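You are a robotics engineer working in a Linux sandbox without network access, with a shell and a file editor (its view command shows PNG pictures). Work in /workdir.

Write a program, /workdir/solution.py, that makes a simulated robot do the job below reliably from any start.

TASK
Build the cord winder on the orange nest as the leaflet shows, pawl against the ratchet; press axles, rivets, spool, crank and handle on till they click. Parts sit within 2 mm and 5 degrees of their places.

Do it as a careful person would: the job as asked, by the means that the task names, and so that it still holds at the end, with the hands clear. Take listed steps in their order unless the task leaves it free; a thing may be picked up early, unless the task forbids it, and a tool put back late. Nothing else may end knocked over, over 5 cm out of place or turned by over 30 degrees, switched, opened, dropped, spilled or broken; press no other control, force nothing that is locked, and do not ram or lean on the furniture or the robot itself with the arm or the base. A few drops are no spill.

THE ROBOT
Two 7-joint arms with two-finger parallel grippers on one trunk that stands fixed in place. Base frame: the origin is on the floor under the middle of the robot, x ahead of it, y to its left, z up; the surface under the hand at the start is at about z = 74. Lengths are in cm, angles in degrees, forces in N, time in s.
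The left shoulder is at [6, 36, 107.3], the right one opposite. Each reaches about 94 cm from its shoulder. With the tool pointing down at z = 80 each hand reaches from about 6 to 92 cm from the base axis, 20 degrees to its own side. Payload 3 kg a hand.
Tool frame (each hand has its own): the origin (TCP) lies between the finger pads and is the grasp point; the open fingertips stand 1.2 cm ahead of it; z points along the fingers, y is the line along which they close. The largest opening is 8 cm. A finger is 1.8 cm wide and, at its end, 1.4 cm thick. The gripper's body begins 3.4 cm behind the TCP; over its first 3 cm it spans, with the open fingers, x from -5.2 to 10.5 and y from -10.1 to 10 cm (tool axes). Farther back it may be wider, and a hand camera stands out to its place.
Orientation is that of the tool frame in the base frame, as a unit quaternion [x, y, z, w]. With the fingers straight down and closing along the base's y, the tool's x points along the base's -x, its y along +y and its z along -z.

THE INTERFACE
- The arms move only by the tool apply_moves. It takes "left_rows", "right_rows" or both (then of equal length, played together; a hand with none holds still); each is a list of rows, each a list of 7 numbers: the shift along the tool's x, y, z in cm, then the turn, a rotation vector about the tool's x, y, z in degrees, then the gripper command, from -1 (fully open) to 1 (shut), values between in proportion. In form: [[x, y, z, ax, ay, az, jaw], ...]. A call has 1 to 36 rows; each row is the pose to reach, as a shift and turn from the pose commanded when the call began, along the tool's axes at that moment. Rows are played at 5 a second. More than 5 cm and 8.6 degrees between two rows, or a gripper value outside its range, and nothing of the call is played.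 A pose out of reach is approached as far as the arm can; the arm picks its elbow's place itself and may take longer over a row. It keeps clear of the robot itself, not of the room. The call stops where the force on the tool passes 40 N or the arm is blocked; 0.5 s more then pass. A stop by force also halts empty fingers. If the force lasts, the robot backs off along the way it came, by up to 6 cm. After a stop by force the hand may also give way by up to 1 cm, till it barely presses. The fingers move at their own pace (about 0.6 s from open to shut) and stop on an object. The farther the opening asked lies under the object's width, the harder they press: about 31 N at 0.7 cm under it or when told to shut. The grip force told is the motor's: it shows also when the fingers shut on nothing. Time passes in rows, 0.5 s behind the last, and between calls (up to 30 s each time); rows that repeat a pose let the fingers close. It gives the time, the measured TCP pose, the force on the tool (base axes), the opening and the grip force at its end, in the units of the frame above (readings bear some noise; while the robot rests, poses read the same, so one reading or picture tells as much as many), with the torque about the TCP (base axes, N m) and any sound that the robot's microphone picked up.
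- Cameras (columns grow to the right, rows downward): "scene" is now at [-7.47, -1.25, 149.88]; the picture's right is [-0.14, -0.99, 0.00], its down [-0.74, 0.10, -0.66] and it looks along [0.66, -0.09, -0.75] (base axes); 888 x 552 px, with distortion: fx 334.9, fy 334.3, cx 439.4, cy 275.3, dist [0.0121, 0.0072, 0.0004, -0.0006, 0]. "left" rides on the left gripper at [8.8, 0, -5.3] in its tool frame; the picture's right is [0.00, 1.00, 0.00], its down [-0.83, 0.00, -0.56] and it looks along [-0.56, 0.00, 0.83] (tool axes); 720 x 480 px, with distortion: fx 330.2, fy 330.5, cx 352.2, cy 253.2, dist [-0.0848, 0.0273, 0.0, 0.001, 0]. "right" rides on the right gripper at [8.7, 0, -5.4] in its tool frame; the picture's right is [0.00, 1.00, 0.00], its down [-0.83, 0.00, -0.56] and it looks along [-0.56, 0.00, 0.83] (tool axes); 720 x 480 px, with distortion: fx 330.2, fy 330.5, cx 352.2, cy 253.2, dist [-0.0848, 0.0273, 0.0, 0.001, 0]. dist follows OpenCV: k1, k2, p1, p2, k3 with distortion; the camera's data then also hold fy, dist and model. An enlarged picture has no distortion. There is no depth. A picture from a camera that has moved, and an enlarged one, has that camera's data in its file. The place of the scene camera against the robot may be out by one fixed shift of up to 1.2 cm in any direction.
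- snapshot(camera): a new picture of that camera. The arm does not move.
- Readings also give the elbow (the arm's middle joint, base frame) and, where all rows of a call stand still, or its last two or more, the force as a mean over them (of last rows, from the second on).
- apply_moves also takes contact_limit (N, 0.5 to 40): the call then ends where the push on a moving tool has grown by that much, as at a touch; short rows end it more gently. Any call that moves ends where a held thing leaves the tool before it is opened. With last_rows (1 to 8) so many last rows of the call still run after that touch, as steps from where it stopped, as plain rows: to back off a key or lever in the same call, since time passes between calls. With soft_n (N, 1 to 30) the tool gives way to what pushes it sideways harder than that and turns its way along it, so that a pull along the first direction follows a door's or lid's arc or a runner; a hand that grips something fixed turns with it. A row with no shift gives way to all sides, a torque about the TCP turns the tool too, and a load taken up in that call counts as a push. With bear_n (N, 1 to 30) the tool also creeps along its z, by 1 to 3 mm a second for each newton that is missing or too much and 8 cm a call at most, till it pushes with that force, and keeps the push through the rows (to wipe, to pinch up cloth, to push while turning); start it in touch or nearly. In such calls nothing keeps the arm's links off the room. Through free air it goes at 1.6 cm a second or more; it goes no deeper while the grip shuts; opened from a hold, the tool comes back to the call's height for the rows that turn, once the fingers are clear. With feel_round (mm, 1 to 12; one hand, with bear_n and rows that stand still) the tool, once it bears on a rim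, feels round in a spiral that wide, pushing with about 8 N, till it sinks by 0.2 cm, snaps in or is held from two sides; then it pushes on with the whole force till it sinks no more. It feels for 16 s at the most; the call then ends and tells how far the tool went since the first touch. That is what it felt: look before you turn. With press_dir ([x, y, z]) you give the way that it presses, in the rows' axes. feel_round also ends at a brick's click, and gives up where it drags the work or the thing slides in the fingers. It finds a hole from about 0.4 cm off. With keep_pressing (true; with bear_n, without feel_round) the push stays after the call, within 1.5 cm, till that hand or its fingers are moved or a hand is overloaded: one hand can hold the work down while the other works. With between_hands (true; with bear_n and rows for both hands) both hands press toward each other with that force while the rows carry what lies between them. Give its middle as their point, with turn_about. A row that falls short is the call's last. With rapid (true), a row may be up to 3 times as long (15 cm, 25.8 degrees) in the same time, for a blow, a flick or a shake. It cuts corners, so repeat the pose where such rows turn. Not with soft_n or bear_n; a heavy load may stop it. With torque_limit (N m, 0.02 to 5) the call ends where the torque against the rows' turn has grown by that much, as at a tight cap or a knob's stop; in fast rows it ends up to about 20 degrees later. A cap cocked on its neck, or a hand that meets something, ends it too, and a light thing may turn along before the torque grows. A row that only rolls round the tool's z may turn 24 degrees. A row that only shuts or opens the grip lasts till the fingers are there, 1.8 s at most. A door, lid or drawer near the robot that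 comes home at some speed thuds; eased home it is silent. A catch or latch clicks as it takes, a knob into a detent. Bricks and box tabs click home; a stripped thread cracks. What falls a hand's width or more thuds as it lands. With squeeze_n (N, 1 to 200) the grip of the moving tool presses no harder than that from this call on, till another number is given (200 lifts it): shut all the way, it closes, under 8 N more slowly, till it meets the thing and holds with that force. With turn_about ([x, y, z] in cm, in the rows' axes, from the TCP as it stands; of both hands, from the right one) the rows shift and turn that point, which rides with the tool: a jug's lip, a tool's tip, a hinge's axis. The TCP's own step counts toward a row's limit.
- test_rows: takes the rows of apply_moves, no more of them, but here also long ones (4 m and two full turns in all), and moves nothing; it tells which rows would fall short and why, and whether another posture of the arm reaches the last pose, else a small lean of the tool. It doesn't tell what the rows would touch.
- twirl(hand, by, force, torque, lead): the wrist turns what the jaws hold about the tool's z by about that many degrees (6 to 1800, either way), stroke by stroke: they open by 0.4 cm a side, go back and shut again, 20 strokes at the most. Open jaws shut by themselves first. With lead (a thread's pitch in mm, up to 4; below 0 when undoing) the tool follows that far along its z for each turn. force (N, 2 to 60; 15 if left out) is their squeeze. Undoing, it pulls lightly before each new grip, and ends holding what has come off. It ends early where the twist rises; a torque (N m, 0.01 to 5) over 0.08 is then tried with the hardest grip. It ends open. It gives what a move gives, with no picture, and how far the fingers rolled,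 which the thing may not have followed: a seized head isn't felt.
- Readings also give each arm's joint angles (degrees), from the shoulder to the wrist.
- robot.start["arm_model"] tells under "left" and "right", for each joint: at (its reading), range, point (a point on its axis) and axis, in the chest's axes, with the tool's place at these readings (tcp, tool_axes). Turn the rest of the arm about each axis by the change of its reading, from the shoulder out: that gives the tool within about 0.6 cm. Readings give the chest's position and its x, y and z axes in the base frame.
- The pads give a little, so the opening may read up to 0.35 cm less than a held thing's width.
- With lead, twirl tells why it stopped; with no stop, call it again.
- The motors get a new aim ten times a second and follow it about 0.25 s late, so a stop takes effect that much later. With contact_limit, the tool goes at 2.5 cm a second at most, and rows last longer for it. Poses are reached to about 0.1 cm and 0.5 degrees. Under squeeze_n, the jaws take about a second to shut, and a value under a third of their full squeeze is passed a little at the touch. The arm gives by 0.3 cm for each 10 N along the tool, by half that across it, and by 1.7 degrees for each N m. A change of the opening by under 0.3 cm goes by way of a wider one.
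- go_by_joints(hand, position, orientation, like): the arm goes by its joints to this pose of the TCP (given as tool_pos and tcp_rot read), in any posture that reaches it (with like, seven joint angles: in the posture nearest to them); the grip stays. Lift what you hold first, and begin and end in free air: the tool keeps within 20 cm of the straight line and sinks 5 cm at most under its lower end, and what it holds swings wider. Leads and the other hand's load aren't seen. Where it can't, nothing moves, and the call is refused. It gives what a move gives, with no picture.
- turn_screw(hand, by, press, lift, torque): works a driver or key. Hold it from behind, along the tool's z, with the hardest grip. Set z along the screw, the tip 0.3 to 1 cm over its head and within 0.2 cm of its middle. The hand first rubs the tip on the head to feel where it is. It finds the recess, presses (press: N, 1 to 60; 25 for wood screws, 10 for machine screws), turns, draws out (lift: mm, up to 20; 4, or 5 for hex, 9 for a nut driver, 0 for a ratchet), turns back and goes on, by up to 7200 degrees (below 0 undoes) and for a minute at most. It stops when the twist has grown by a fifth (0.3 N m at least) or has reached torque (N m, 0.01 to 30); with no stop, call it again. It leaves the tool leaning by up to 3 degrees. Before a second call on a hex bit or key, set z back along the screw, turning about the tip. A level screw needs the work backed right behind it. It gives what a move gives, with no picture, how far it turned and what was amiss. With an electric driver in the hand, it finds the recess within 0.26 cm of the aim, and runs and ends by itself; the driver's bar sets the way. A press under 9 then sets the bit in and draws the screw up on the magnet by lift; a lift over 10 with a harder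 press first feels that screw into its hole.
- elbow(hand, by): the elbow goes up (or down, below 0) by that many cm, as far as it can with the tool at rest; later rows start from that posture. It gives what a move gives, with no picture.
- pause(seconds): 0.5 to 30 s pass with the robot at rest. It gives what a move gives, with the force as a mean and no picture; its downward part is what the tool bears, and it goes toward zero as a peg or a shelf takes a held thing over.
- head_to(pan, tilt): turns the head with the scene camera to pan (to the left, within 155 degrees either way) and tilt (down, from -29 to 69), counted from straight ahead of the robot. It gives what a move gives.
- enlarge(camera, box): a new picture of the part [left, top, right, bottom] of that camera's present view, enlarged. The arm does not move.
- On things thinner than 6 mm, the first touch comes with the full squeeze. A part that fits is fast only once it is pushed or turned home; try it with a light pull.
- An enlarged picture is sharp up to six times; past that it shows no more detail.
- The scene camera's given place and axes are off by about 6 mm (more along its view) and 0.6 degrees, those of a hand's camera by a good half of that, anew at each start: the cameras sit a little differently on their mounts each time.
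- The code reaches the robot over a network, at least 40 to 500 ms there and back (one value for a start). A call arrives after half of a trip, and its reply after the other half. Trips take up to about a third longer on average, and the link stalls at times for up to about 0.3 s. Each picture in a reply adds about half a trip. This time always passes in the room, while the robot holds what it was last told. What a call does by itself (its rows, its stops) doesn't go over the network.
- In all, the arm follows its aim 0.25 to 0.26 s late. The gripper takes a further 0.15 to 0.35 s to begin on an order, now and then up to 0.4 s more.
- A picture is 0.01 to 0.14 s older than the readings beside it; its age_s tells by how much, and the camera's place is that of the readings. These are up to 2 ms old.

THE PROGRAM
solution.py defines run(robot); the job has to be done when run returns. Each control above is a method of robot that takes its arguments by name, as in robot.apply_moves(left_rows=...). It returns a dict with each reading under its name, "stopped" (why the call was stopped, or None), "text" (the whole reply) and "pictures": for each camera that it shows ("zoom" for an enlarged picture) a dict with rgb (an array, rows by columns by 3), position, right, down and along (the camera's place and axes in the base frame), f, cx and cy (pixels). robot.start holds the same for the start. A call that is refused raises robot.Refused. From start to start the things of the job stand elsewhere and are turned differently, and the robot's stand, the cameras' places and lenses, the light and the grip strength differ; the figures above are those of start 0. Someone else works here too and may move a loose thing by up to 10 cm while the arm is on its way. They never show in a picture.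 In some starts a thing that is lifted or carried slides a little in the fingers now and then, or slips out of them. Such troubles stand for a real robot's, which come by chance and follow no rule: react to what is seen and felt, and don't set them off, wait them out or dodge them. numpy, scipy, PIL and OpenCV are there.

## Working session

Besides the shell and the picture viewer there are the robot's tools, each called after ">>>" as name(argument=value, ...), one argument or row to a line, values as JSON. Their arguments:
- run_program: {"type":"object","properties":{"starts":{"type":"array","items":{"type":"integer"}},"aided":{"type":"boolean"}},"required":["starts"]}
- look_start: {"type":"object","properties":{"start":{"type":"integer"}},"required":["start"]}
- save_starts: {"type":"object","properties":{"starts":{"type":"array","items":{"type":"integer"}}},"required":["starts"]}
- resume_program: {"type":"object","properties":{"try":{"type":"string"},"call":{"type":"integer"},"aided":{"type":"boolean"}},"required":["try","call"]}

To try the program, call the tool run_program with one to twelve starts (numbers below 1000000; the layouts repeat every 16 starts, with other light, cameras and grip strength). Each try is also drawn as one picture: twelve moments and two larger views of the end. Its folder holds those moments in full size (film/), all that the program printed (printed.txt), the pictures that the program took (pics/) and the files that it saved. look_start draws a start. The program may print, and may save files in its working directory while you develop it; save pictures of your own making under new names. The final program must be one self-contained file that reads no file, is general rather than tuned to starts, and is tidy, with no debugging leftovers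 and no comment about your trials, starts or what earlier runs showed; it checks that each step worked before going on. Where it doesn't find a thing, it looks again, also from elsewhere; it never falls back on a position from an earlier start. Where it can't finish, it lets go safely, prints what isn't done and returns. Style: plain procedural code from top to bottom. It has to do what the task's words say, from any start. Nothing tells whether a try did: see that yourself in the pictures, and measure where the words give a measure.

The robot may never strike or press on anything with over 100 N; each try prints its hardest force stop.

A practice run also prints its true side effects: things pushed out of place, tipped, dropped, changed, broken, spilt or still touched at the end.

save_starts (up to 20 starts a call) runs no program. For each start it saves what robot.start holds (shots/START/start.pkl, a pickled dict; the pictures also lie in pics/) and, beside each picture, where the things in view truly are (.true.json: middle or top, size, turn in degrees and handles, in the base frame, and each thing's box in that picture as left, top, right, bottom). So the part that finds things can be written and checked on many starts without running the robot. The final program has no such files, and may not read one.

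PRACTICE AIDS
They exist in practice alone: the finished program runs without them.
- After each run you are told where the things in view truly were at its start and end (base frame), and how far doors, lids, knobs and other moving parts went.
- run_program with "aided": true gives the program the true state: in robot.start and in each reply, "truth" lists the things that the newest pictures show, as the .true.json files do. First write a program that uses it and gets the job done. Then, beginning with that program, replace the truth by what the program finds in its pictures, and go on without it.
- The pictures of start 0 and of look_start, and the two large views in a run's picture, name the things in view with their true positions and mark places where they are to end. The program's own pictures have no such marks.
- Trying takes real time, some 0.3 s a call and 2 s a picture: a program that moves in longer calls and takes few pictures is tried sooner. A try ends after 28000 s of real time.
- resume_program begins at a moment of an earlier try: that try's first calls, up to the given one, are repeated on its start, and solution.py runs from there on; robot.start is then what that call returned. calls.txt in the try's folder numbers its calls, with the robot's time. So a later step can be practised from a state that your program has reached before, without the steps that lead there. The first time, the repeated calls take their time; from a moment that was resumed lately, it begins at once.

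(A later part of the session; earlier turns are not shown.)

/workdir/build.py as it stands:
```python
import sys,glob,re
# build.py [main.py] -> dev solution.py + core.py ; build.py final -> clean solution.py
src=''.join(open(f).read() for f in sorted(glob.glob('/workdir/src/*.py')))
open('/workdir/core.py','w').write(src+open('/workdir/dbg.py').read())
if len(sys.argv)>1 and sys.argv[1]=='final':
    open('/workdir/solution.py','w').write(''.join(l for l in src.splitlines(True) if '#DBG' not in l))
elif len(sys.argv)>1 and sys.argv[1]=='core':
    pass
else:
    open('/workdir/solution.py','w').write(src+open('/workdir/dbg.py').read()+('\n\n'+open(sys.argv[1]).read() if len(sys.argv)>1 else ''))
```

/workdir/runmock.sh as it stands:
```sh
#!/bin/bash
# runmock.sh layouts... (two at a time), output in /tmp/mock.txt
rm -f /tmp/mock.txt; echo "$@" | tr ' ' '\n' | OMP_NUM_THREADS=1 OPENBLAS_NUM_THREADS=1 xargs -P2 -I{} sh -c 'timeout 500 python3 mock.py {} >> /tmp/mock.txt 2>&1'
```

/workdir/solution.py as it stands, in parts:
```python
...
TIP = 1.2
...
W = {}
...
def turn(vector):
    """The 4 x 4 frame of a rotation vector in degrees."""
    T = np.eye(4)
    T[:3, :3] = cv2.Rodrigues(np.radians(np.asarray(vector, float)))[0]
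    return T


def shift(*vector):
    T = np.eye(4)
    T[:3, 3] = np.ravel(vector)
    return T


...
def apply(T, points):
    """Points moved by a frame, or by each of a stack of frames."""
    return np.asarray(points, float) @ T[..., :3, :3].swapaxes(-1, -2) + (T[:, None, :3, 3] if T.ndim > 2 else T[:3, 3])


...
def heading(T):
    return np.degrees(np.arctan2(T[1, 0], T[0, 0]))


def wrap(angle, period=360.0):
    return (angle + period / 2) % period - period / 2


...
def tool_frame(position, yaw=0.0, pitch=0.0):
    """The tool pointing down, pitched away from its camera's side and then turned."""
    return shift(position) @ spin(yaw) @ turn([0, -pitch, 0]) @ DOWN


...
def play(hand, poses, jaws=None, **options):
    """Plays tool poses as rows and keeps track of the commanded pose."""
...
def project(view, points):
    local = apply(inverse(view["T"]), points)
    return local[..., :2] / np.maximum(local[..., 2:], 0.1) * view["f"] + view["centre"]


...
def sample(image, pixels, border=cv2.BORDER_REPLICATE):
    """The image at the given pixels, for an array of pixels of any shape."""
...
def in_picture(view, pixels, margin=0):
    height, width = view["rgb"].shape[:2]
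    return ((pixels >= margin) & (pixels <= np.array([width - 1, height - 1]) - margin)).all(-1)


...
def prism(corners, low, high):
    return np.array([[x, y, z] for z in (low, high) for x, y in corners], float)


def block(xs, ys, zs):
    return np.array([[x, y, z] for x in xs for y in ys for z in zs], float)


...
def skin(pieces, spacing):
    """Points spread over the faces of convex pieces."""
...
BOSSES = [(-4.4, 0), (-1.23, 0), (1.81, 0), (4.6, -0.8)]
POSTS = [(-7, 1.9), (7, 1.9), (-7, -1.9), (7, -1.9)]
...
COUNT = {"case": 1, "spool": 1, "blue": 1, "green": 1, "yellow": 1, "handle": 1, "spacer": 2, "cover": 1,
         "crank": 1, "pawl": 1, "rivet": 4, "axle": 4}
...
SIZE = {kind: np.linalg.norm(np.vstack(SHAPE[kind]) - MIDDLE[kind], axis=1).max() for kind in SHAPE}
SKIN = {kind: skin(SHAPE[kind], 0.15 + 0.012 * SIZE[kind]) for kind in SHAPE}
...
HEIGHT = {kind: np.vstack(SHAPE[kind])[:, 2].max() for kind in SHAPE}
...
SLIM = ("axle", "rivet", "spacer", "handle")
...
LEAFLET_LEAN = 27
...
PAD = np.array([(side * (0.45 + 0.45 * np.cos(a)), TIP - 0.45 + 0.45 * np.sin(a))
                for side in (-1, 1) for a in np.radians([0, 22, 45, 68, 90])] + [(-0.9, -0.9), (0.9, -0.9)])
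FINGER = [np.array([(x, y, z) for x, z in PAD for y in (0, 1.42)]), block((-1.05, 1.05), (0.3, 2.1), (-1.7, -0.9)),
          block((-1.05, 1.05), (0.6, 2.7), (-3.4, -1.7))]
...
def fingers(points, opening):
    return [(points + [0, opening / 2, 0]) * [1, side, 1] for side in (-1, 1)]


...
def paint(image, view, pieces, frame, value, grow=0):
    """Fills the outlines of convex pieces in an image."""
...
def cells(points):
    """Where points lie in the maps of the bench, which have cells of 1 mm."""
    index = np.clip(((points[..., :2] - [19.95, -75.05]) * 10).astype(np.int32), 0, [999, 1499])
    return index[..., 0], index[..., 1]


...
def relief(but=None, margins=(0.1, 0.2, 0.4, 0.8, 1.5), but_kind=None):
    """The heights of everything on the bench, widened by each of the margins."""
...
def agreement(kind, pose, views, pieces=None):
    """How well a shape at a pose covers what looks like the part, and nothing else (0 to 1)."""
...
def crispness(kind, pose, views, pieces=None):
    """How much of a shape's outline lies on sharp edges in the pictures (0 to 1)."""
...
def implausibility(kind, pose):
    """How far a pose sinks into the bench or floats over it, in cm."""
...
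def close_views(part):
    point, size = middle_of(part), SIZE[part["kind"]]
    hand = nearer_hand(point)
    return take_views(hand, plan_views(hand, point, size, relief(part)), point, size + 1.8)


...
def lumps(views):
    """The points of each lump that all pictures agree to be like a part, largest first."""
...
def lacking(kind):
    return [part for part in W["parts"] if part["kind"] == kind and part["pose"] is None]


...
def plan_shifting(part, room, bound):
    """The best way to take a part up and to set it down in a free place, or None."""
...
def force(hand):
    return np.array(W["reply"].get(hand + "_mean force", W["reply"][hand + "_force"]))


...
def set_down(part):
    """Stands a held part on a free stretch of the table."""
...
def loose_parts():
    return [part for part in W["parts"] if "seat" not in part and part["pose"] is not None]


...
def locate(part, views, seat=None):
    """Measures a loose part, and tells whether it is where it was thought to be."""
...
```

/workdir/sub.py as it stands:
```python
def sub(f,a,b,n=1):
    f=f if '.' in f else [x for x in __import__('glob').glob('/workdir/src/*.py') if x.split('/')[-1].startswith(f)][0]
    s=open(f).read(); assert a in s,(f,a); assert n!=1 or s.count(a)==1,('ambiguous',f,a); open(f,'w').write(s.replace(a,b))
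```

```bash
cd /workdir && cp /tmp/src_prewrap/* src/ && python3 - <<'E'
from sub import sub
sub('15','''    return np.vstack([prism([(pitch_radius + r, side * w) for r, w in flank for side in (-1, 1)], low + 0.1, high - 0.1),
                      prism([(pitch_radius - 0.2, 0), (pitch_radius + 0.11, 0)], low, high)])
''','''    body = prism([(pitch_radius + r, side * w) for r, w in flank for side in (-1, 1)], low + 0.1, high - 0.1)
    return np.vstack([body, prism([(pitch_radius - 0.2, 0), (pitch_radius + 0.11, 0)], low, high)])
''')
sub('15','''FINGER_SKIN = np.vstack([[(x, y, z) for x, z in np.vstack([PAD, [(x, z) for x in (-0.9, 0.9) for z in (-0.35, 0.2)],
                                                           [(-0.15, TIP), (0.15, TIP)]]) for y in np.linspace(0, 1.42, 6)],
                         skin(FINGER[1:], 1.1)])
''','''PAD_RIM = np.vstack([PAD, [(x, z) for x in (-0.9, 0.9) for z in (-0.35, 0.2)], [(-0.15, TIP), (0.15, TIP)]])
FINGER_SKIN = np.vstack([[(x, y, z) for x, z in PAD_RIM for y in np.linspace(0, 1.42, 6)], skin(FINGER[1:], 1.1)])
''')
sub('30','''    rgb = view["rgb"] if out["f"] > 0.6 * view["f"] else cv2.GaussianBlur(view["rgb"], (0, 0), 0.4 * view["f"] / out["f"])
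''','''    scale = out["f"] / view["f"]
    rgb = view["rgb"] if scale > 0.6 else cv2.GaussianBlur(view["rgb"], (0, 0), 0.4 / scale)
''')
sub('30','''    out["grain"] = max(1.0, out["f"] / view["f"])
''','')
sub('30','''    out["rgb"], out["seen"] = sample(rgb, pixels), in_picture(view, pixels)
''','''    out.update(rgb=sample(rgb, pixels), seen=in_picture(view, pixels), grain=max(1.0, scale))
''')
sub('30','''        paint(hidden, view, [side for piece in FINGER[1:] for side in fingers(piece, opening)] + body, frame, 1, grow + 2)
''','''        roots = [side for piece in FINGER[1:] for side in fingers(piece, opening)]
        paint(hidden, view, roots + body, frame, 1, grow + 2)
''')
sub('30','''    red, green, blue = cv2.split(cv2.GaussianBlur(view["rgb"], (0, 0), 0.6) * np.float32(W["camera"][view["camera"]]["white"]))
''','''    white = np.float32(W["camera"][view["camera"]]["white"])
    red, green, blue = cv2.split(cv2.GaussianBlur(view["rgb"], (0, 0), 0.6) * white)
''')
sub('30','''            columns = (evidence * ((behind > 0) & (behind < 2))).sum(0) - (evidence * ((behind < 0) & (behind > -1))).sum(0)
            sums = np.convolve(columns, np.ones(210), "valid")
''','''            paper, table = (behind > 0) & (behind < 2), (behind < 0) & (behind > -1)
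            sums = np.convolve((evidence * paper - evidence * table).sum(0), np.ones(210), "valid")
''')
sub('30','''    W["board"] = W["nest"] @ board @ turn([-LEAFLET_LEAN, 0, 0])
    W["leaflet"] = [apply(board @ turn([-LEAFLET_LEAN, 0, 0]), block((x, x + 11), (-0.2, 1), (0, 9))) for x in (-22, -11, 0, 11)] \\
''','''    leaning = board @ turn([-LEAFLET_LEAN, 0, 0])
    W["board"] = W["nest"] @ leaning
    W["leaflet"] = [apply(leaning, block((x, x + 11), (-0.2, 1), (0, 9))) for x in (-22, -11, 0, 11)] \\
''')
sub('35','''                outward = np.c_[normals, -(normals * (pixels - view["centre"])).sum(1) / view["f"]] @ view["T"][:3, :3].T
''','''                forward = -(normals * (pixels - view["centre"])).sum(1) / view["f"]
                outward = np.c_[normals, forward] @ view["T"][:3, :3].T
''')
sub('35','''    return (agreement(kind, pose, views) + crispness(kind, pose, views)) / 2 - 0.3 * max(implausibility(kind, pose) - 0.1, 0)
''','''    unlikely = max(implausibility(kind, pose) - 0.1, 0)
    return (agreement(kind, pose, views) + crispness(kind, pose, views)) / 2 - 0.3 * unlikely
''')
sub('37','''        wave += (np.clip(shade, -2, 2) * (sample(hidden, project(view, ring)) == 0)) @ np.exp(14j * (angles - np.pi / 2))
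''','''        shade = np.clip(shade, -2, 2) * (sample(hidden, project(view, ring)) == 0)
        wave += shade @ np.exp(14j * (angles - np.pi / 2))
''')
sub('37','''    rests = abs(apply(resting, SKIN[kind]) - apply(pose, SKIN[kind]))[:, 2].max() < 0.25 and implausibility(kind, resting) < 0.1
''','''    drop = abs(apply(resting, SKIN[kind]) - apply(pose, SKIN[kind]))[:, 2].max()
    rests = drop < 0.25 and implausibility(kind, resting) < 0.1
''')
sub('40','''VOLUME = {"case": (30, 400), "cover": (60, 900), "blue": (5, 80), "green": (4, 60), "yellow": (5, 60), "spacer": (0.09, 5),
          "spool": (10, 120), "handle": (1, 20), "crank": (1.5, 40), "pawl": (0.2, 9), "rivet": (0.09, 6), "axle": (0.09, 6)}
''','''VOLUME = {"case": (30, 400), "cover": (60, 900), "blue": (5, 80), "green": (4, 60), "yellow": (5, 60),
          "spacer": (0.09, 5), "spool": (10, 120), "handle": (1, 20), "crank": (1.5, 40), "pawl": (0.2, 9),
          "rivet": (0.09, 6), "axle": (0.09, 6)}

# The places for pictures of the whole bench: ahead of the nest and to the hand's side of it, the yaw and the pitch.
LOOKOUTS = [(-20, 32, 0, 0), (-20, 10, 0, 0), (0, 10, 0, 0), (0, 32, 0, 0),
            (12, 32, 180, -12), (12, 10, 180, -12), (-6, 10, 180, -12), (-6, 32, 180, -12)]
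''')
sub('40','''((-20, 32, 0, 0), (-20, 10, 0, 0), (0, 10, 0, 0), (0, 32, 0, 0),
                                         (12, 32, 180, -12), (12, 10, 180, -12), (-6, 10, 180, -12), (-6, 32, 180, -12)):''','LOOKOUTS:')
sub('40','''    wanted, found = [part for kind in kinds for part in lacking(kind)], lumps(views)[:sum(COUNT[kind] for kind in kinds) + 7]
''','''    wanted = [part for kind in kinds for part in lacking(kind)]
    found = lumps(views)[:sum(COUNT[kind] for kind in kinds) + 7]
''')
sub('50','''                        cost = 0.5 / min(length, 1.4) + 0.1 * np.hypot(*at) + 0.05 * abs(z.mean() - 0.3) + 0.2 * abs(x.mean())
                        cost = min(cost, 1.8 + cost / 9) + 1.2 * (length < min(0.25, 0.8 * (high - low))) + 4 * abs(aside)
''','''                        cost = 0.5 / min(length, 1.4) + 0.1 * np.hypot(*at)
                        cost += 0.05 * abs(z.mean() - 0.3) + 0.2 * abs(x.mean())
                        cost = min(cost, 1.8 + cost / 9) + 1.2 * (length < min(0.25, 0.8 * (high - low)))
                        cost += 4 * abs(aside)
''')
sub('60','''        if play(hand, [shift(lag) @ station], contact_limit=limit)["stopped"] or np.linalg.norm(force(hand) - free) > limit + 1.5:
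''','''        stopped = play(hand, [shift(lag) @ station], contact_limit=limit)["stopped"]
        if stopped or np.linalg.norm(force(hand) - free) > limit + 1.5:
''')
sub('60','''    doubts = np.interp(swung, [0, 0.2, 30], [0, 0.25, 0.3] if kind in SLIM else [0, 0.1 if kind == "pawl" else 0.03, 0.12])
    doubts += 0.12''','''    slight, wide = (0.25, 0.3) if kind in SLIM else (0.1, 0.12) if kind == "pawl" else (0.03, 0.12)
    doubts = np.interp(swung, [0, 0.2, 30], [0, slight, wide])
    doubts += 0.12''')
sub('60','''    for end in (-1, 1):
        ways = np.array(list(product((5.5, 6.8), (1.2, 1.45), (0, -15, 15, -28, 28), (10, 14, 17, 20, 23, 26, -30, -34, -38, -43),
                                     (1.1, 0.8, 0.6))))
        T = np.array([tool_frame(apply(pose, [along * end, 0, HEIGHT["cover"]]) - away * (2.9 + behind + abs(yaw) / 50),
                                 wrap(heading(pose) + 90, 180) + yaw + 180 * (pitch < 0), pitch) @ shift(0, 0, depth - TIP)
                      for along, behind, yaw, pitch, depth in ways])
''','''    pitches, facing = (10, 14, 17, 20, 23, 26, -30, -34, -38, -43), wrap(heading(pose) + 90, 180)
    ways = np.array(list(product((5.5, 6.8), (1.2, 1.45), (0, -15, 15, -28, 28), pitches, (1.1, 0.8, 0.6))))
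    for end in (-1, 1):
        T = np.array([tool_frame(apply(pose, [along * end, 0, HEIGHT["cover"]]) - away * (2.9 + behind + abs(yaw) / 50),
                                 facing + yaw + 180 * (pitch < 0), pitch) @ shift(0, 0, depth - TIP)
                      for along, behind, yaw, pitch, depth in ways])
''')
sub('60','''            gain = 4 * min(space[cells(middle + away * length)] - SIZE[part["kind"]], 2.5) + np.cos(np.radians(angle) + 2 * part["nudges"])
''','''            gain = 4 * min(space[cells(middle + away * length)] - SIZE[part["kind"]], 2.5)
            gain += np.cos(np.radians(angle) + 2 * part["nudges"])
''')
sub('70','''    + [("spacer", (*BOSSES[k], 2.53)) for k in (1, 3)] + [("cover", (0, 0, 1.0))] + [("rivet", (*at, 2.7)) for at in POSTS] \\
''','''    + [("spacer", (*BOSSES[k], 2.53)) for k in (1, 3)] \\
    + [("cover", (0, 0, 1.0))] + [("rivet", (*at, 2.7)) for at in POSTS] \\
''')
sub('70','''"spacer": 1.25, "cover": 1.55,
         "rivet"''','''"spacer": 1.25,
         "cover": 1.55, "rivet"''')
sub('70','''        if gap + 2 * other["lifts"] < 6 and plan_shifting(other, relief(other), 20) and locate(other, close_views(other)):
''','''        in_the_way = gap + 2 * other["lifts"] < 6
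        if in_the_way and plan_shifting(other, relief(other), 20) and locate(other, close_views(other)):
''')
sub('70','''    for action in [recover] + [lambda part=part: set_down(part) for part in loose_parts() if "hand" in part] + [hands_clear]:
''','''    for action in [recover] + [partial(set_down, part) for part in loose_parts() if "hand" in part] + [hands_clear]:
''')
E
python3 wrapl.py; python3 build.py core; python3 build.py final; awk 'length>120' solution.py; timeout 400 ./runmock.sh 9 7; cat /tmp/mock.txt; cat ev_survey.py | head -40
```

```text
9 105s 957 yellow:r0.5 down0.0 case:l1.5/15 down0.2 case:r1.1 | axle:r5.9/5 HANDOVER axle 1.95 | axle:r0.5 | axle:r0.4 | axle:l0.7 | blue:r1.0 | yellow:r0.9 | pawl:l2.4 | green:r1.2 | spacer:r4.1/15 down0.2 spacer:r2.3 | spacer:r2.1 | DRAG cover 4.5 cover:r0.6 | rivet:l4.6/15 HANDOVER rivet 2.12 | rivet:l2.0 | rivet:l1.7 | rivet:l1.8 | crank:r3.6/15 | spool:r0.5 | handle:r0.6 |
7 107s 926 yellow:r0.4 down0.0 green:r1.2 down0.0 case:l1.2 down0.0 case:r1.1 | axle:r0.5 | axle:r0.4 | axle:l4.3/1 HANDOVER axle 1.88 | axle:l0.6 | blue:r0.9 | yellow:r0.9 | pawl:l3.6 down0.0 pawl:r2.0/15 | green:r1.1 | spacer:l2.1 | spacer:l2.2 | cover:r2.8/15 | rivet:r2.4/15 | rivet:r1.5 | rivet:l2.2/15 | rivet:r4.1/30 | crank:r1.2 | spool:r0.5 | handle:r0.6 |
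from dev import *
import sys
NAME={'white gear case':'case','clear gear cover':'cover','blue drive gear':'blue','green idler gear':'green','yellow ratchet gear':'yellow','long black pawl':'pawl','brass spacer':'spacer','steel axle':'axle','black push rivet':'rivet'}
quiet=len(sys.argv)>2
if quiet: core.log=lambda *a:None
for s in map(int,sys.argv[1:]):
    V=survey_data(s); t=time.time(); W['table']=W['nest'][2,3]-PLATE
    W['parts']=[{'kind':k,'pose':None} for k in COUNT for _ in range(COUNT[k])]
    set_white(V); find_leaflet(V); map_ground(); find_parts(V)
    out=[]
    for th in truth(s):
        k=NAME.get(th['name'])
        if not k: continue
        def c(p):
            P=np.vstack(SHAPE[k]); return apply(p['pose'],(P.min(0)+P.max(0))/2)
        ps=[p for p in W['parts'] if p['kind']==k and p['pose'] is not None]
        if not ps: out.append(f'{k} MISSING'); continue
        p=min(ps,key=lambda p:np.linalg.norm(c(p)-th['centre'])); e=np.linalg.norm(c(p)-th['centre'])
        dt=tilt_of(p['pose'])-th['tilt']
        if k=='spacer': dt=min(tilt_of(p['pose']),180-tilt_of(p['pose']))-min(th['tilt'],180-th['tilt'])
        dy=0 if k in ROUND else wrap(heading(p['pose'])-th['yaw'])
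        if e>0.3 or abs(dt)>12 or abs(dy)>8 or p['score']<0.6: out.append(f"{k}@{th['centre'][:2]} e{e:.1f} tilt{th['tilt']}{dt:+.0f} yaw{dy:+.0f} s{p['score']:.2f}")
    for p in W['parts']:
        if p['kind'] in('crank','spool','handle'): out.append(p['kind'][:2]+(' MISSING' if p['pose'] is None else f" {tilt_of(p['pose']):.0f} {p['score']:.2f}"))
    print(s,f'{time.time()-t:.0f}s','; '.join(out),flush=True)
    pickle.dump({k:v for k,v in W.items() if k!='robot'},open(f'pics/W{s}.pkl','wb'))
```

```bash
cd /workdir && ls && wc -l solution.py src/*
```

```text
__pycache__
brief.py
build.py
cal_test.py
cal_test2.py
cal_test3.py
core.py
dbg.py
dev.py
e.py
e2.py
ev_close.py
ev_hand.py
ev_survey.py
lg.sh
lib0.py
m.py
m_survey.py
mc.py
mock.py
mont.py
pics
runmc.sh
runmock.sh
runs
shots
show_truth.py
solution.py
src
src_bak10
src_bak11
src_bak12
src_bak6
src_bak8
src_bak9
st1.py
st2.py
start0
sub.py
t.py
t2.py
t3.py
t4.py
vm.py
wrapl.py
  2396 solution.py
   393 src/10_base.py
   141 src/15_shapes.py
   105 src/20_calib.py
   167 src/30_see.py
    94 src/33_room.py
   199 src/35_fit.py
   160 src/37_inspect.py
   127 src/40_survey.py
   336 src/50_grips.py
   329 src/60_handling.py
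   376 src/70_assembly.py
  4823 total
```

```bash
cd /workdir && cat e.py; cat ev_survey.py; cat build.py
```

```text
from dev import *
import re,sys,core
core.record=lambda *a:None
core.log=lambda *a:print('   ',*a[2:]) if a[0]=='merits' else None
cases=[('030_start90','o151_near',7),('028_start43','o158_near',7),('027_start32','o212_near',16)]
ims=[]
for run,name,k in cases:
  for col in ('black','plain'):
    part,views,pose=rstate(run,name); COLOUR[part['kind']]=col
    for v,b in zip(views,W['before']): mark_change(v,b)
    seat=seat_of(*STEPS[k]); p0=part['pose']
    ok=locate(part,views); p=part['pose']
    print(run,col,'%s %s t%.0f y%.0f'%(ok,(inverse(seat)@p)[:3,3].round(2),tilt_of(p),heading(inverse(seat)@p)) if ok else 'lost')
    o=[core.overlay(v,part['kind'],p) for v in part['fine']]; ims+=[x[0] for x in o]+[x[1] for x in o]
show(ims,6,220)
from dev import *
import sys
NAME={'white gear case':'case','clear gear cover':'cover','blue drive gear':'blue','green idler gear':'green','yellow ratchet gear':'yellow','long black pawl':'pawl','brass spacer':'spacer','steel axle':'axle','black push rivet':'rivet'}
quiet=len(sys.argv)>2
if quiet: core.log=lambda *a:None
for s in map(int,sys.argv[1:]):
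    V=survey_data(s); t=time.time(); W['table']=W['nest'][2,3]-PLATE
    W['parts']=[{'kind':k,'pose':None} for k in COUNT for _ in range(COUNT[k])]
    set_white(V); find_leaflet(V); map_ground(); find_parts(V)
    out=[]
    for th in truth(s):
        k=NAME.get(th['name'])
        if not k: continue
        def c(p):
            P=np.vstack(SHAPE[k]); return apply(p['pose'],(P.min(0)+P.max(0))/2)
        ps=[p for p in W['parts'] if p['kind']==k and p['pose'] is not None]
        if not ps: out.append(f'{k} MISSING'); continue
        p=min(ps,key=lambda p:np.linalg.norm(c(p)-th['centre'])); e=np.linalg.norm(c(p)-th['centre'])
        dt=tilt_of(p['pose'])-th['tilt']
        if k=='spacer': dt=min(tilt_of(p['pose']),180-tilt_of(p['pose']))-min(th['tilt'],180-th['tilt'])
        dy=0 if k in ROUND else wrap(heading(p['pose'])-th['yaw'])
        if e>0.3 or abs(dt)>12 or abs(dy)>8 or p['score']<0.6: out.append(f"{k}@{th['centre'][:2]} e{e:.1f} tilt{th['tilt']}{dt:+.0f} yaw{dy:+.0f} s{p['score']:.2f}")
    for p in W['parts']:
        if p['kind'] in('crank','spool','handle'): out.append(p['kind'][:2]+(' MISSING' if p['pose'] is None else f" {tilt_of(p['pose']):.0f} {p['score']:.2f}"))
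    print(s,f'{time.time()-t:.0f}s','; '.join(out),flush=True)
    pickle.dump({k:v for k,v in W.items() if k!='robot'},open(f'pics/W{s}.pkl','wb'))
import sys,glob,re
# build.py [main.py] -> dev solution.py + core.py ; build.py final -> clean solution.py
src=''.join(open(f).read() for f in sorted(glob.glob('/workdir/src/*.py')))
open('/workdir/core.py','w').write(src+open('/workdir/dbg.py').read())
if len(sys.argv)>1 and sys.argv[1]=='final':
    open('/workdir/solution.py','w').write(''.join(l for l in src.splitlines(True) if '#DBG' not in l))
elif len(sys.argv)>1 and sys.argv[1]=='core':
    pass
else:
    open('/workdir/solution.py','w').write(src+open('/workdir/dbg.py').read()+('\n\n'+open(sys.argv[1]).read() if len(sys.argv)>1 else ''))
```

```bash
cd /workdir && python3 build.py core; mkdir -p pics/Wbak; cp pics/W3.pkl pics/W9.pkl pics/Wbak/; (timeout 400 python3 ev_survey.py 3 > /tmp/a.txt 2>&1 &  timeout 400 python3 ev_survey.py 9 > /tmp/b.txt 2>&1; wait); tail -n 3 /tmp/a.txt /tmp/b.txt; nproc
```

```text
==> /tmp/a.txt <==
[  46   149 v0] merits rivet [(0, 0.24), (5, 0.25), (68, 0.18), (99, 0.16), (170, 0.21)]
[  46   149 v0] merits axle [(0, 0.3), (2, 0.31), (70, 0.2), (95, 0.19), (175, 0.18)]
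3 46s sp 0 0.98; ha 0 0.97; cr 0 0.93

==> /tmp/b.txt <==
[  40   125 v0] merits rivet [(0, 0.51), (21, 0.51), (46, 0.51), (70, 0.49), (175, 0.45)]
[  41   125 v0] merits axle [(0, 0.45), (1, 0.37), (58, 0.36), (102, 0.41), (171, 0.42)]
9 41s sp 0 0.99; ha 0 0.97; cr 0 0.94
2
```

```bash
cd /workdir && sed -n 1,400p src/10_base.py
```

```text
"""Builds the cord winder on the orange nest in the order of the leaflet.

The hand cameras are calibrated on the nest, and the parts are found by fitting their shapes to pictures. Each part is
measured from near, gripped, measured again in the fingers, lowered by feel, pressed till it clicks where it has a
catch, and seen on its seat before the next one is taken. Lengths are in cm, angles in degrees, poses 4 x 4 frames.
"""
from functools import cache, lru_cache, partial
from itertools import product

import cv2
import numpy as np
from scipy import ndimage
from scipy.optimize import least_squares, linear_sum_assignment
from scipy.spatial import ConvexHull, cKDTree
from scipy.spatial.transform import Rotation

SIDE = {"left": 1, "right": -1}
OTHER = {"left": "right", "right": "left"}
PLATE = 1.2
TIP = 1.2
SCREWS = np.array([[x, y, 0.1] for x in (-9.2, 9.2) for y in (-4.0, 4.0)])

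# All that is known of the robot, its cameras, the bench and the parts.
W = {}


class Trouble(Exception):
    """A step that did not work."""


# ---------------------------------------------------------------- frames

def unit(v):
    return np.asarray(v, float) / np.linalg.norm(v)


def turn(vector):
    """The 4 x 4 frame of a rotation vector in degrees."""
    T = np.eye(4)
    T[:3, :3] = cv2.Rodrigues(np.radians(np.asarray(vector, float)))[0]
    return T


def shift(*vector):
    T = np.eye(4)
    T[:3, 3] = np.ravel(vector)
    return T


def spin(degrees):
    return turn([0, 0, degrees])


def inverse(T):
    out = np.eye(4)
    out[:3, :3] = T[:3, :3].T
    out[:3, 3] = -T[:3, :3].T @ T[:3, 3]
    return out


def apply(T, points):
    """Points moved by a frame, or by each of a stack of frames."""
    return np.asarray(points, float) @ T[..., :3, :3].swapaxes(-1, -2) + (T[:, None, :3, 3] if T.ndim > 2 else T[:3, 3])


def rotation_of(T):
    return Rotation.from_matrix(T[:3, :3]).as_rotvec(degrees=True)


def angle_between(a, b):
    return np.degrees(np.arccos(np.clip(unit(a) @ unit(b), -1, 1)))


def swing(a, b):
    """The shortest turn that takes direction a to direction b."""
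    axis = np.cross(a, b)
    if np.linalg.norm(axis) < 1e-9:
        axis = np.cross(a, [0.6, 0.8, 0.01])
    return turn(unit(axis) * angle_between(a, b))


def heading(T):
    return np.degrees(np.arctan2(T[1, 0], T[0, 0]))


def wrap(angle, period=360.0):
    return (angle + period / 2) % period - period / 2


def blend(A, B, share):
    """The frame that lies that share of the way from A to B."""
    T = A @ turn(rotation_of(inverse(A) @ B) * share)
    T[:3, 3] = A[:3, 3] + (B[:3, 3] - A[:3, 3]) * share
    return T


UP = np.array([0.0, 0.0, 1.0])
DOWN = turn([0, 180, 0])
LENS = shift(8.67, 0, -5.3) @ turn([0, -34.2, 0]) @ spin(90)


# ---------------------------------------------------------------- moving

def tool_frame(position, yaw=0.0, pitch=0.0):
    """The tool pointing down, pitched away from its camera's side and then turned."""
    return shift(position) @ spin(yaw) @ turn([0, -pitch, 0]) @ DOWN


def tool(hand):
    """The measured pose of a tool."""
    T = shift(W["reply"][hand + "_tool_pos"])
    T[:3, :3] = Rotation.from_quat(W["reply"][hand + "_tcp_rot"]).as_matrix()
    return T


def arm_frames(hand, joints):
    """The tool's pose at some joint angles, and how each joint moves it."""
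    model = W["arm"][hand]
    T, lines = shift(W["chest"]), []
    for angle, at, point, axis in zip(joints, model["at"], model["point"], model["axis"]):
        lines.append((apply(T, point), T[:3, :3] @ axis))
        step = turn(unit(axis) * (angle - at))
        step[:3, 3] = point - step[:3, :3] @ point
        T = T @ step
    end = shift(model["tcp"])
    end[:3, :3] = np.transpose(model["tool_axes"])
    T = T @ end
    points, axes = np.array(lines).transpose(1, 0, 2)
    return T, np.c_[np.radians(np.cross(axes, T[:3, 3] - points)), axes * 0.3].T


def bearings(hand, T):
    """The direction of the wrist from the shoulder and about the wrist's roll, for tool poses."""
    away, R = T[..., :3, 3] - 20.7 * T[..., :3, 2] - W["shoulder"][hand], T @ DOWN
    azimuth = np.degrees(np.arctan2(away[..., 1], away[..., 0]))
    twist = np.degrees(np.arctan2(R[..., 1, 0] - R[..., 0, 1], R[..., 0, 0] + R[..., 1, 1]))
    return azimuth, -45 + wrap(SIDE[hand] * (twist - azimuth) + 45)


def posture(hand, T, margin=8.0):
    """Joint angles with the elbow up that reach a tool pose, or None."""
    azimuth, roll = bearings(hand, T)
    liked = np.array([-SIDE[hand] * azimuth, 20, 0, 105, 0, 55, roll])
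    weights = 1 / np.array([1, 0.1, 2, 0.1, 0.6, 0.1, 0.1])
    joints = liked.copy()
    for count in range(40):
        here, slopes = arm_frames(hand, joints)
        miss = np.r_[T[:3, 3] - here[:3, 3], rotation_of(T @ inverse(here)) * 0.3]
        if count > 5 and np.linalg.norm(miss) < 0.02:
            low, high = np.transpose(W["arm"][hand]["range"])
            joints[6] = -45 + wrap(joints[6] + 45)
            return joints if (joints > low + margin).all() and (joints < high - margin).all() else None
        pull = (liked - joints) * 0.5 * (count < 8)
        solve = (slopes * weights).T @ np.linalg.inv((slopes * weights) @ slopes.T + 1e-4 * np.eye(6))
        step = pull + solve @ (miss - slopes @ pull)
        joints += step * min(1, 25 / np.abs(step).max())
    return None


def reach_left(hand, T):
    """How much reach an arm has left at tool poses, in cm."""
    flange = T[..., :3, 3] - 20.7 * T[..., :3, 2] - W["shoulder"][hand]
    along = (flange * T[..., :3, 2]).sum(-1)
    return 71.9 - np.hypot(along, np.sqrt((flange ** 2).sum(-1) - along ** 2) - 8.8)


def reachable(hand, T, spare=0.6):
    return reach_left(hand, T) > spare and posture(hand, T) is not None


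def held(hand):
    return next((part for part in W["parts"] if part.get("hand") == hand), None)


def width_of(hand):
    return W["reply"][hand + "_grip_width"]


def take_note(reply):
    """Keeps the readings of a reply, counts clicks, and breaks off where a part has left the fingers."""
    W["reply"] = reply
    W["clicks"] += any(sound in reply.get("heard", "") for sound in ("snap", "click"))
    if reply["stopped"]:
        W["aim"] = {hand: tool(hand) for hand in SIDE}
    for hand in SIDE:
        part = held(hand)
        if part and width_of(hand) < 0.15:
            del part["hand"]
            part["pose"] = None
            raise Trouble(f"the {part['kind']} slipped out of the fingers")


def play(hand, poses, jaws=None, **options):
    """Plays tool poses as rows and keeps track of the commanded pose."""
    if jaws is None:
        jaws = [W["opening"][hand]] * len(poses)
    for first in range(0, len(poses), 36):
        rows = []
        for T, opening in zip(poses[first:first + 36], jaws[first:first + 36]):
            step = inverse(W["aim"][hand]) @ T
            rows.append([float(v) for v in (*step[:3, 3], *rotation_of(step), np.clip(1 - opening / 4, -1, 1))])
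        reply = W["robot"].apply_moves(**{hand + "_rows": rows}, **options)
        log("play", hand, len(rows), options, reply[hand + "_tool_pos"], "miss", np.round(reply[hand + "_tool_pos"] - T[:3, 3], 2), "F", reply[hand + "_force"], "w", reply[hand + "_grip_width"], reply["stopped"] or "", extra(reply))  #DBG
        W["aim"][hand], W["opening"][hand] = T, opening
        take_note(reply)
        miss = inverse(T) @ tool(hand)
        if np.linalg.norm(miss[:3, 3]) > 0.9 or np.linalg.norm(rotation_of(miss)) > 1.2 or "bear_n" in options:
            W["aim"][hand] = tool(hand)
        if reply["stopped"]:
            break
    return reply


def line(A, B, step):
    """Poses from A to B in a straight line."""
    count = np.ceil(max(np.linalg.norm(B[:3, 3] - A[:3, 3]) / step, np.linalg.norm(rotation_of(inverse(A) @ B)) / 8, 1))
    return [blend(A, B, share) for share in np.arange(1, count + 1) / count]


def move(hand, *stations, step=4.5, **options):
    """Moves a tool through the given poses in straight lines."""
    poses = [W["aim"][hand]]
    for T in stations:
        poses += line(poses[-1], T, step)
    return play(hand, poses[1:], **options)


def halfway(hand, start, end):
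    """The posture halfway along the straight line between two, and whether the way by the joints strays from it."""
    A, B, middle = (arm_frames(hand, joints)[0] for joints in (start, end, (start + end) / 2))
    between = (A[:3, 3] + B[:3, 3]) / 2
    strays = middle[2, 3] < min(A[2, 3], B[2, 3]) - 1 or np.linalg.norm(middle[:3, 3] - between) > 6
    middle[:3, 3] = between
    return posture(hand, middle, 3), strays


def route(hand, start, end, depth=2):
    """The postures by way of which the tool keeps near the straight line."""
    middle, strays = halfway(hand, start, end)
    if middle is None or not strays or depth == 0:
        return [end]
    return route(hand, start, middle, depth - 1) + route(hand, middle, end, depth - 1)


def joints_of(hand):
    return np.array(W["reply"][hand + "_joint angles"])


def take_posture(hand, joints, T, depth=3):
    """Takes a tool to a pose by the joints, in halves where the robot refuses the whole way."""
    try:
        reply = W["robot"].go_by_joints(hand=hand, position=T[:3, 3].tolist(), like=joints.tolist(),
                                        orientation=Rotation.from_matrix(T[:3, :3]).as_quat().tolist())
    except W["robot"].Refused as refusal:
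        log("REFUSED", hand, np.round(joints_of(hand)), np.round(joints), np.round(T[:3, 3], 1), depth, refusal)  #DBG
        middle = halfway(hand, joints_of(hand), joints)[0]
        if middle is None or depth == 0:
            raise Trouble("the arm finds no way to a pose") from refusal
        take_posture(hand, middle, arm_frames(hand, middle)[0], depth - 1)
        return take_posture(hand, joints, T, depth - 1)
    log("travel", hand, reply[hand + "_tool_pos"], "miss", np.round(reply[hand + "_tool_pos"] - T[:3, 3], 2), np.int32(reply[hand + "_joint angles"]), "w", reply[hand + "_grip_width"], reply["stopped"] or "", extra(reply))  #DBG
    W["aim"][hand] = T
    take_note(reply)
    if reply["stopped"]:
        raise Trouble("the arm was stopped on its way")


def travel(hand, T):
    """Takes a tool through free air by the joints, which also puts the elbow back on top."""
    end = posture(hand, T, 3)
    if end is None:
        raise Trouble("a pose is out of reach")
    for joints in route(hand, joints_of(hand), end)[:-1]:
        take_posture(hand, joints, arm_frames(hand, joints)[0])
    take_posture(hand, end, T)


def wait():
    """Lets the arms come to rest and takes new readings."""
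    take_note(W["robot"].pause(seconds=0.5))


def park(hand, by=travel):
    """Takes a hand out of the way, to its own side."""
    home = tool_frame([44, 38 * SIDE[hand], W["table"] + 30])
    if np.linalg.norm(W["aim"][hand][:3, 3] - home[:3, 3]) > 2:
        by(hand, home)


# ---------------------------------------------------------------- cameras

def project(view, points):
    """The pixels at which a picture shows points."""
    local = apply(inverse(view["T"]), points)
    return local[..., :2] / np.maximum(local[..., 2:], 0.1) * view["f"] + view["centre"]


def rays(view, pixels):
    """The directions in which pixels look."""
    flat = (np.asarray(pixels, float) - view["centre"]) / view["f"]
    return np.concatenate([flat, np.ones_like(flat[..., :1])], -1) @ view["T"][:3, :3].T


def on_plane(view, pixels, z):
    """The points at a height that pixels show."""
    ray = rays(view, pixels)
    return view["T"][:3, 3] + ray * (z - view["T"][2, 3]) / ray[..., 2:]


def sample(image, pixels, border=cv2.BORDER_REPLICATE):
    """The image at the given pixels, for an array of pixels of any shape."""
    pixels = np.asarray(pixels, np.float32)
    flat = pixels.reshape(-1, 2)
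    padded = np.zeros((len(flat) // 1024 + 1) * 1024 * 2, np.float32)
    padded[:flat.size] = flat.ravel()
    out = cv2.remap(image, padded.reshape(-1, 1024, 2), None, cv2.INTER_LINEAR, borderMode=border)
    return out.reshape(-1, *image.shape[2:])[:len(flat)].reshape(*pixels.shape[:-1], *image.shape[2:])


def in_picture(view, pixels, margin=0):
    height, width = view["rgb"].shape[:2]
    return ((pixels >= margin) & (pixels <= np.array([width - 1, height - 1]) - margin)).all(-1)


def correct(view):
    """Puts the calibration of its camera into a picture's pose."""
    camera = W["camera"][view["camera"]]
    view["T"] = shift(camera["shift"]) @ view["given"] @ camera["error"]
    return view


def shoot(camera, point=None, radius=None):
    """An undistorted picture of the whole view, or of the surroundings of a point."""
    picture = W["camera"][camera]
    height, width = picture["size"]
    box = [0, 0, width, height]
    if point is not None:
        lens = tool(camera) @ W["camera"][camera]["lens"] @ W["camera"][camera]["error"]
        local = apply(inverse(lens), point)
        flat = local[:2] / local[2]
        middle = flat * (1 + picture["bend"] * (flat @ flat)) * picture["f"] + picture["centre"]
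        half = np.clip(radius * picture["f"] * np.linalg.norm(local) / local[2] ** 2, height / 12, height / 2)
        half = half * np.array([width / height, 1])
        middle = np.clip(middle, half, [width, height] - half)
        box = [int(round(v)) for v in (*(middle - half), *(middle + half))]
    zoom = W["robot"].enlarge(camera=camera, box=box)["pictures"]["zoom"]
    given = shift(zoom["position"])
    given[:3, :3] = Rotation.from_matrix(np.c_[zoom["right"], zoom["down"], zoom["along"]]).as_matrix()
    view = {"camera": camera, "given": given, "rgb": zoom["rgb"], "f": zoom["f"],
            "centre": np.array([zoom["cx"], zoom["cy"]])}
    if camera in SIDE:
        view["tcp"] = tool(camera)[:3, 3]
        view["hands"] = [(tool(hand), width_of(hand)) for hand in (camera, OTHER[camera])]
    keep(view)  #DBG
    return correct(view)


def viewpoint(point, distance, yaw, pitch=0.0, off_axis=0.0):
    """The tool pose whose camera sees a point from that distance, so many degrees over the picture's middle."""
    T = tool_frame([0, 0, 0], yaw, pitch)
    seen = distance * np.array([0, -np.sin(np.radians(off_axis)), np.cos(np.radians(off_axis))])
    return shift(point - apply(T @ LENS, seen)) @ T


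def look(hand, T, point=None, radius=None):
    """Takes a picture from a tool pose."""
    travel(hand, T)
    wait()
    return shoot(hand, point, radius)


def top_view(view, frame, half, cell):
    """The picture as it falls on the x-y plane of a frame, rows along y and columns along x."""
    xs, ys = (np.arange(-h, h + cell / 2, cell) for h in half)
    points = np.stack([*np.meshgrid(xs, ys), np.zeros((len(ys), len(xs)))], -1)
    pixels = project(view, apply(frame, points))
    return sample(view["rgb"], pixels), in_picture(view, pixels), points


def begin(robot):
    """Notes how the robot stands at the start."""
    cv2.setNumThreads(1)
    W.clear()
    W.update(robot=robot, reply=robot.start, table=74.0, parts=[], clicks=0, searches=0)
    W.update(chest=np.array(robot.start["chest position"]), arm=robot.start["arm_model"])
    W["shoulder"] = {hand: W["chest"] + W["arm"][hand]["point"][0] for hand in SIDE}
    W["aim"] = {hand: tool(hand) for hand in SIDE}
    W["opening"] = {hand: 8.0 for hand in SIDE}
    W["camera"] = {name: {"shift": np.zeros(3), "lens": LENS, "error": np.eye(4), "size": picture["rgb"].shape[:2],
                          "f": picture["f"], "centre": [picture["cx"], picture["cy"]], "bend": picture["dist"][0],
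                          "white": np.ones(3)}
                   for name, picture in robot.start["pictures"].items()}
    W["robot"] = Counted(robot)  #DBG
```

```bash
cd /workdir && cat m.py && python3 build.py m.py
```

```text
import resource
def main():
    if "nest" not in W:
        prepare()
        log("nest", W["nest"][:3, 3], heading(W["nest"]))
    for k, step in enumerate(STEPS):
        if k < W.get("done", 0): continue
        install(*step)
        W["done"] = k + 1
        dump("s%d" % k)
        log("RSS", resource.getrusage(resource.RUSAGE_SELF).ru_maxrss // 1024, "cpu", round(_time.process_time()))
    print("ALL DONE")

def run(robot):
    begin(robot)
    guarded(main)
    finish()
```

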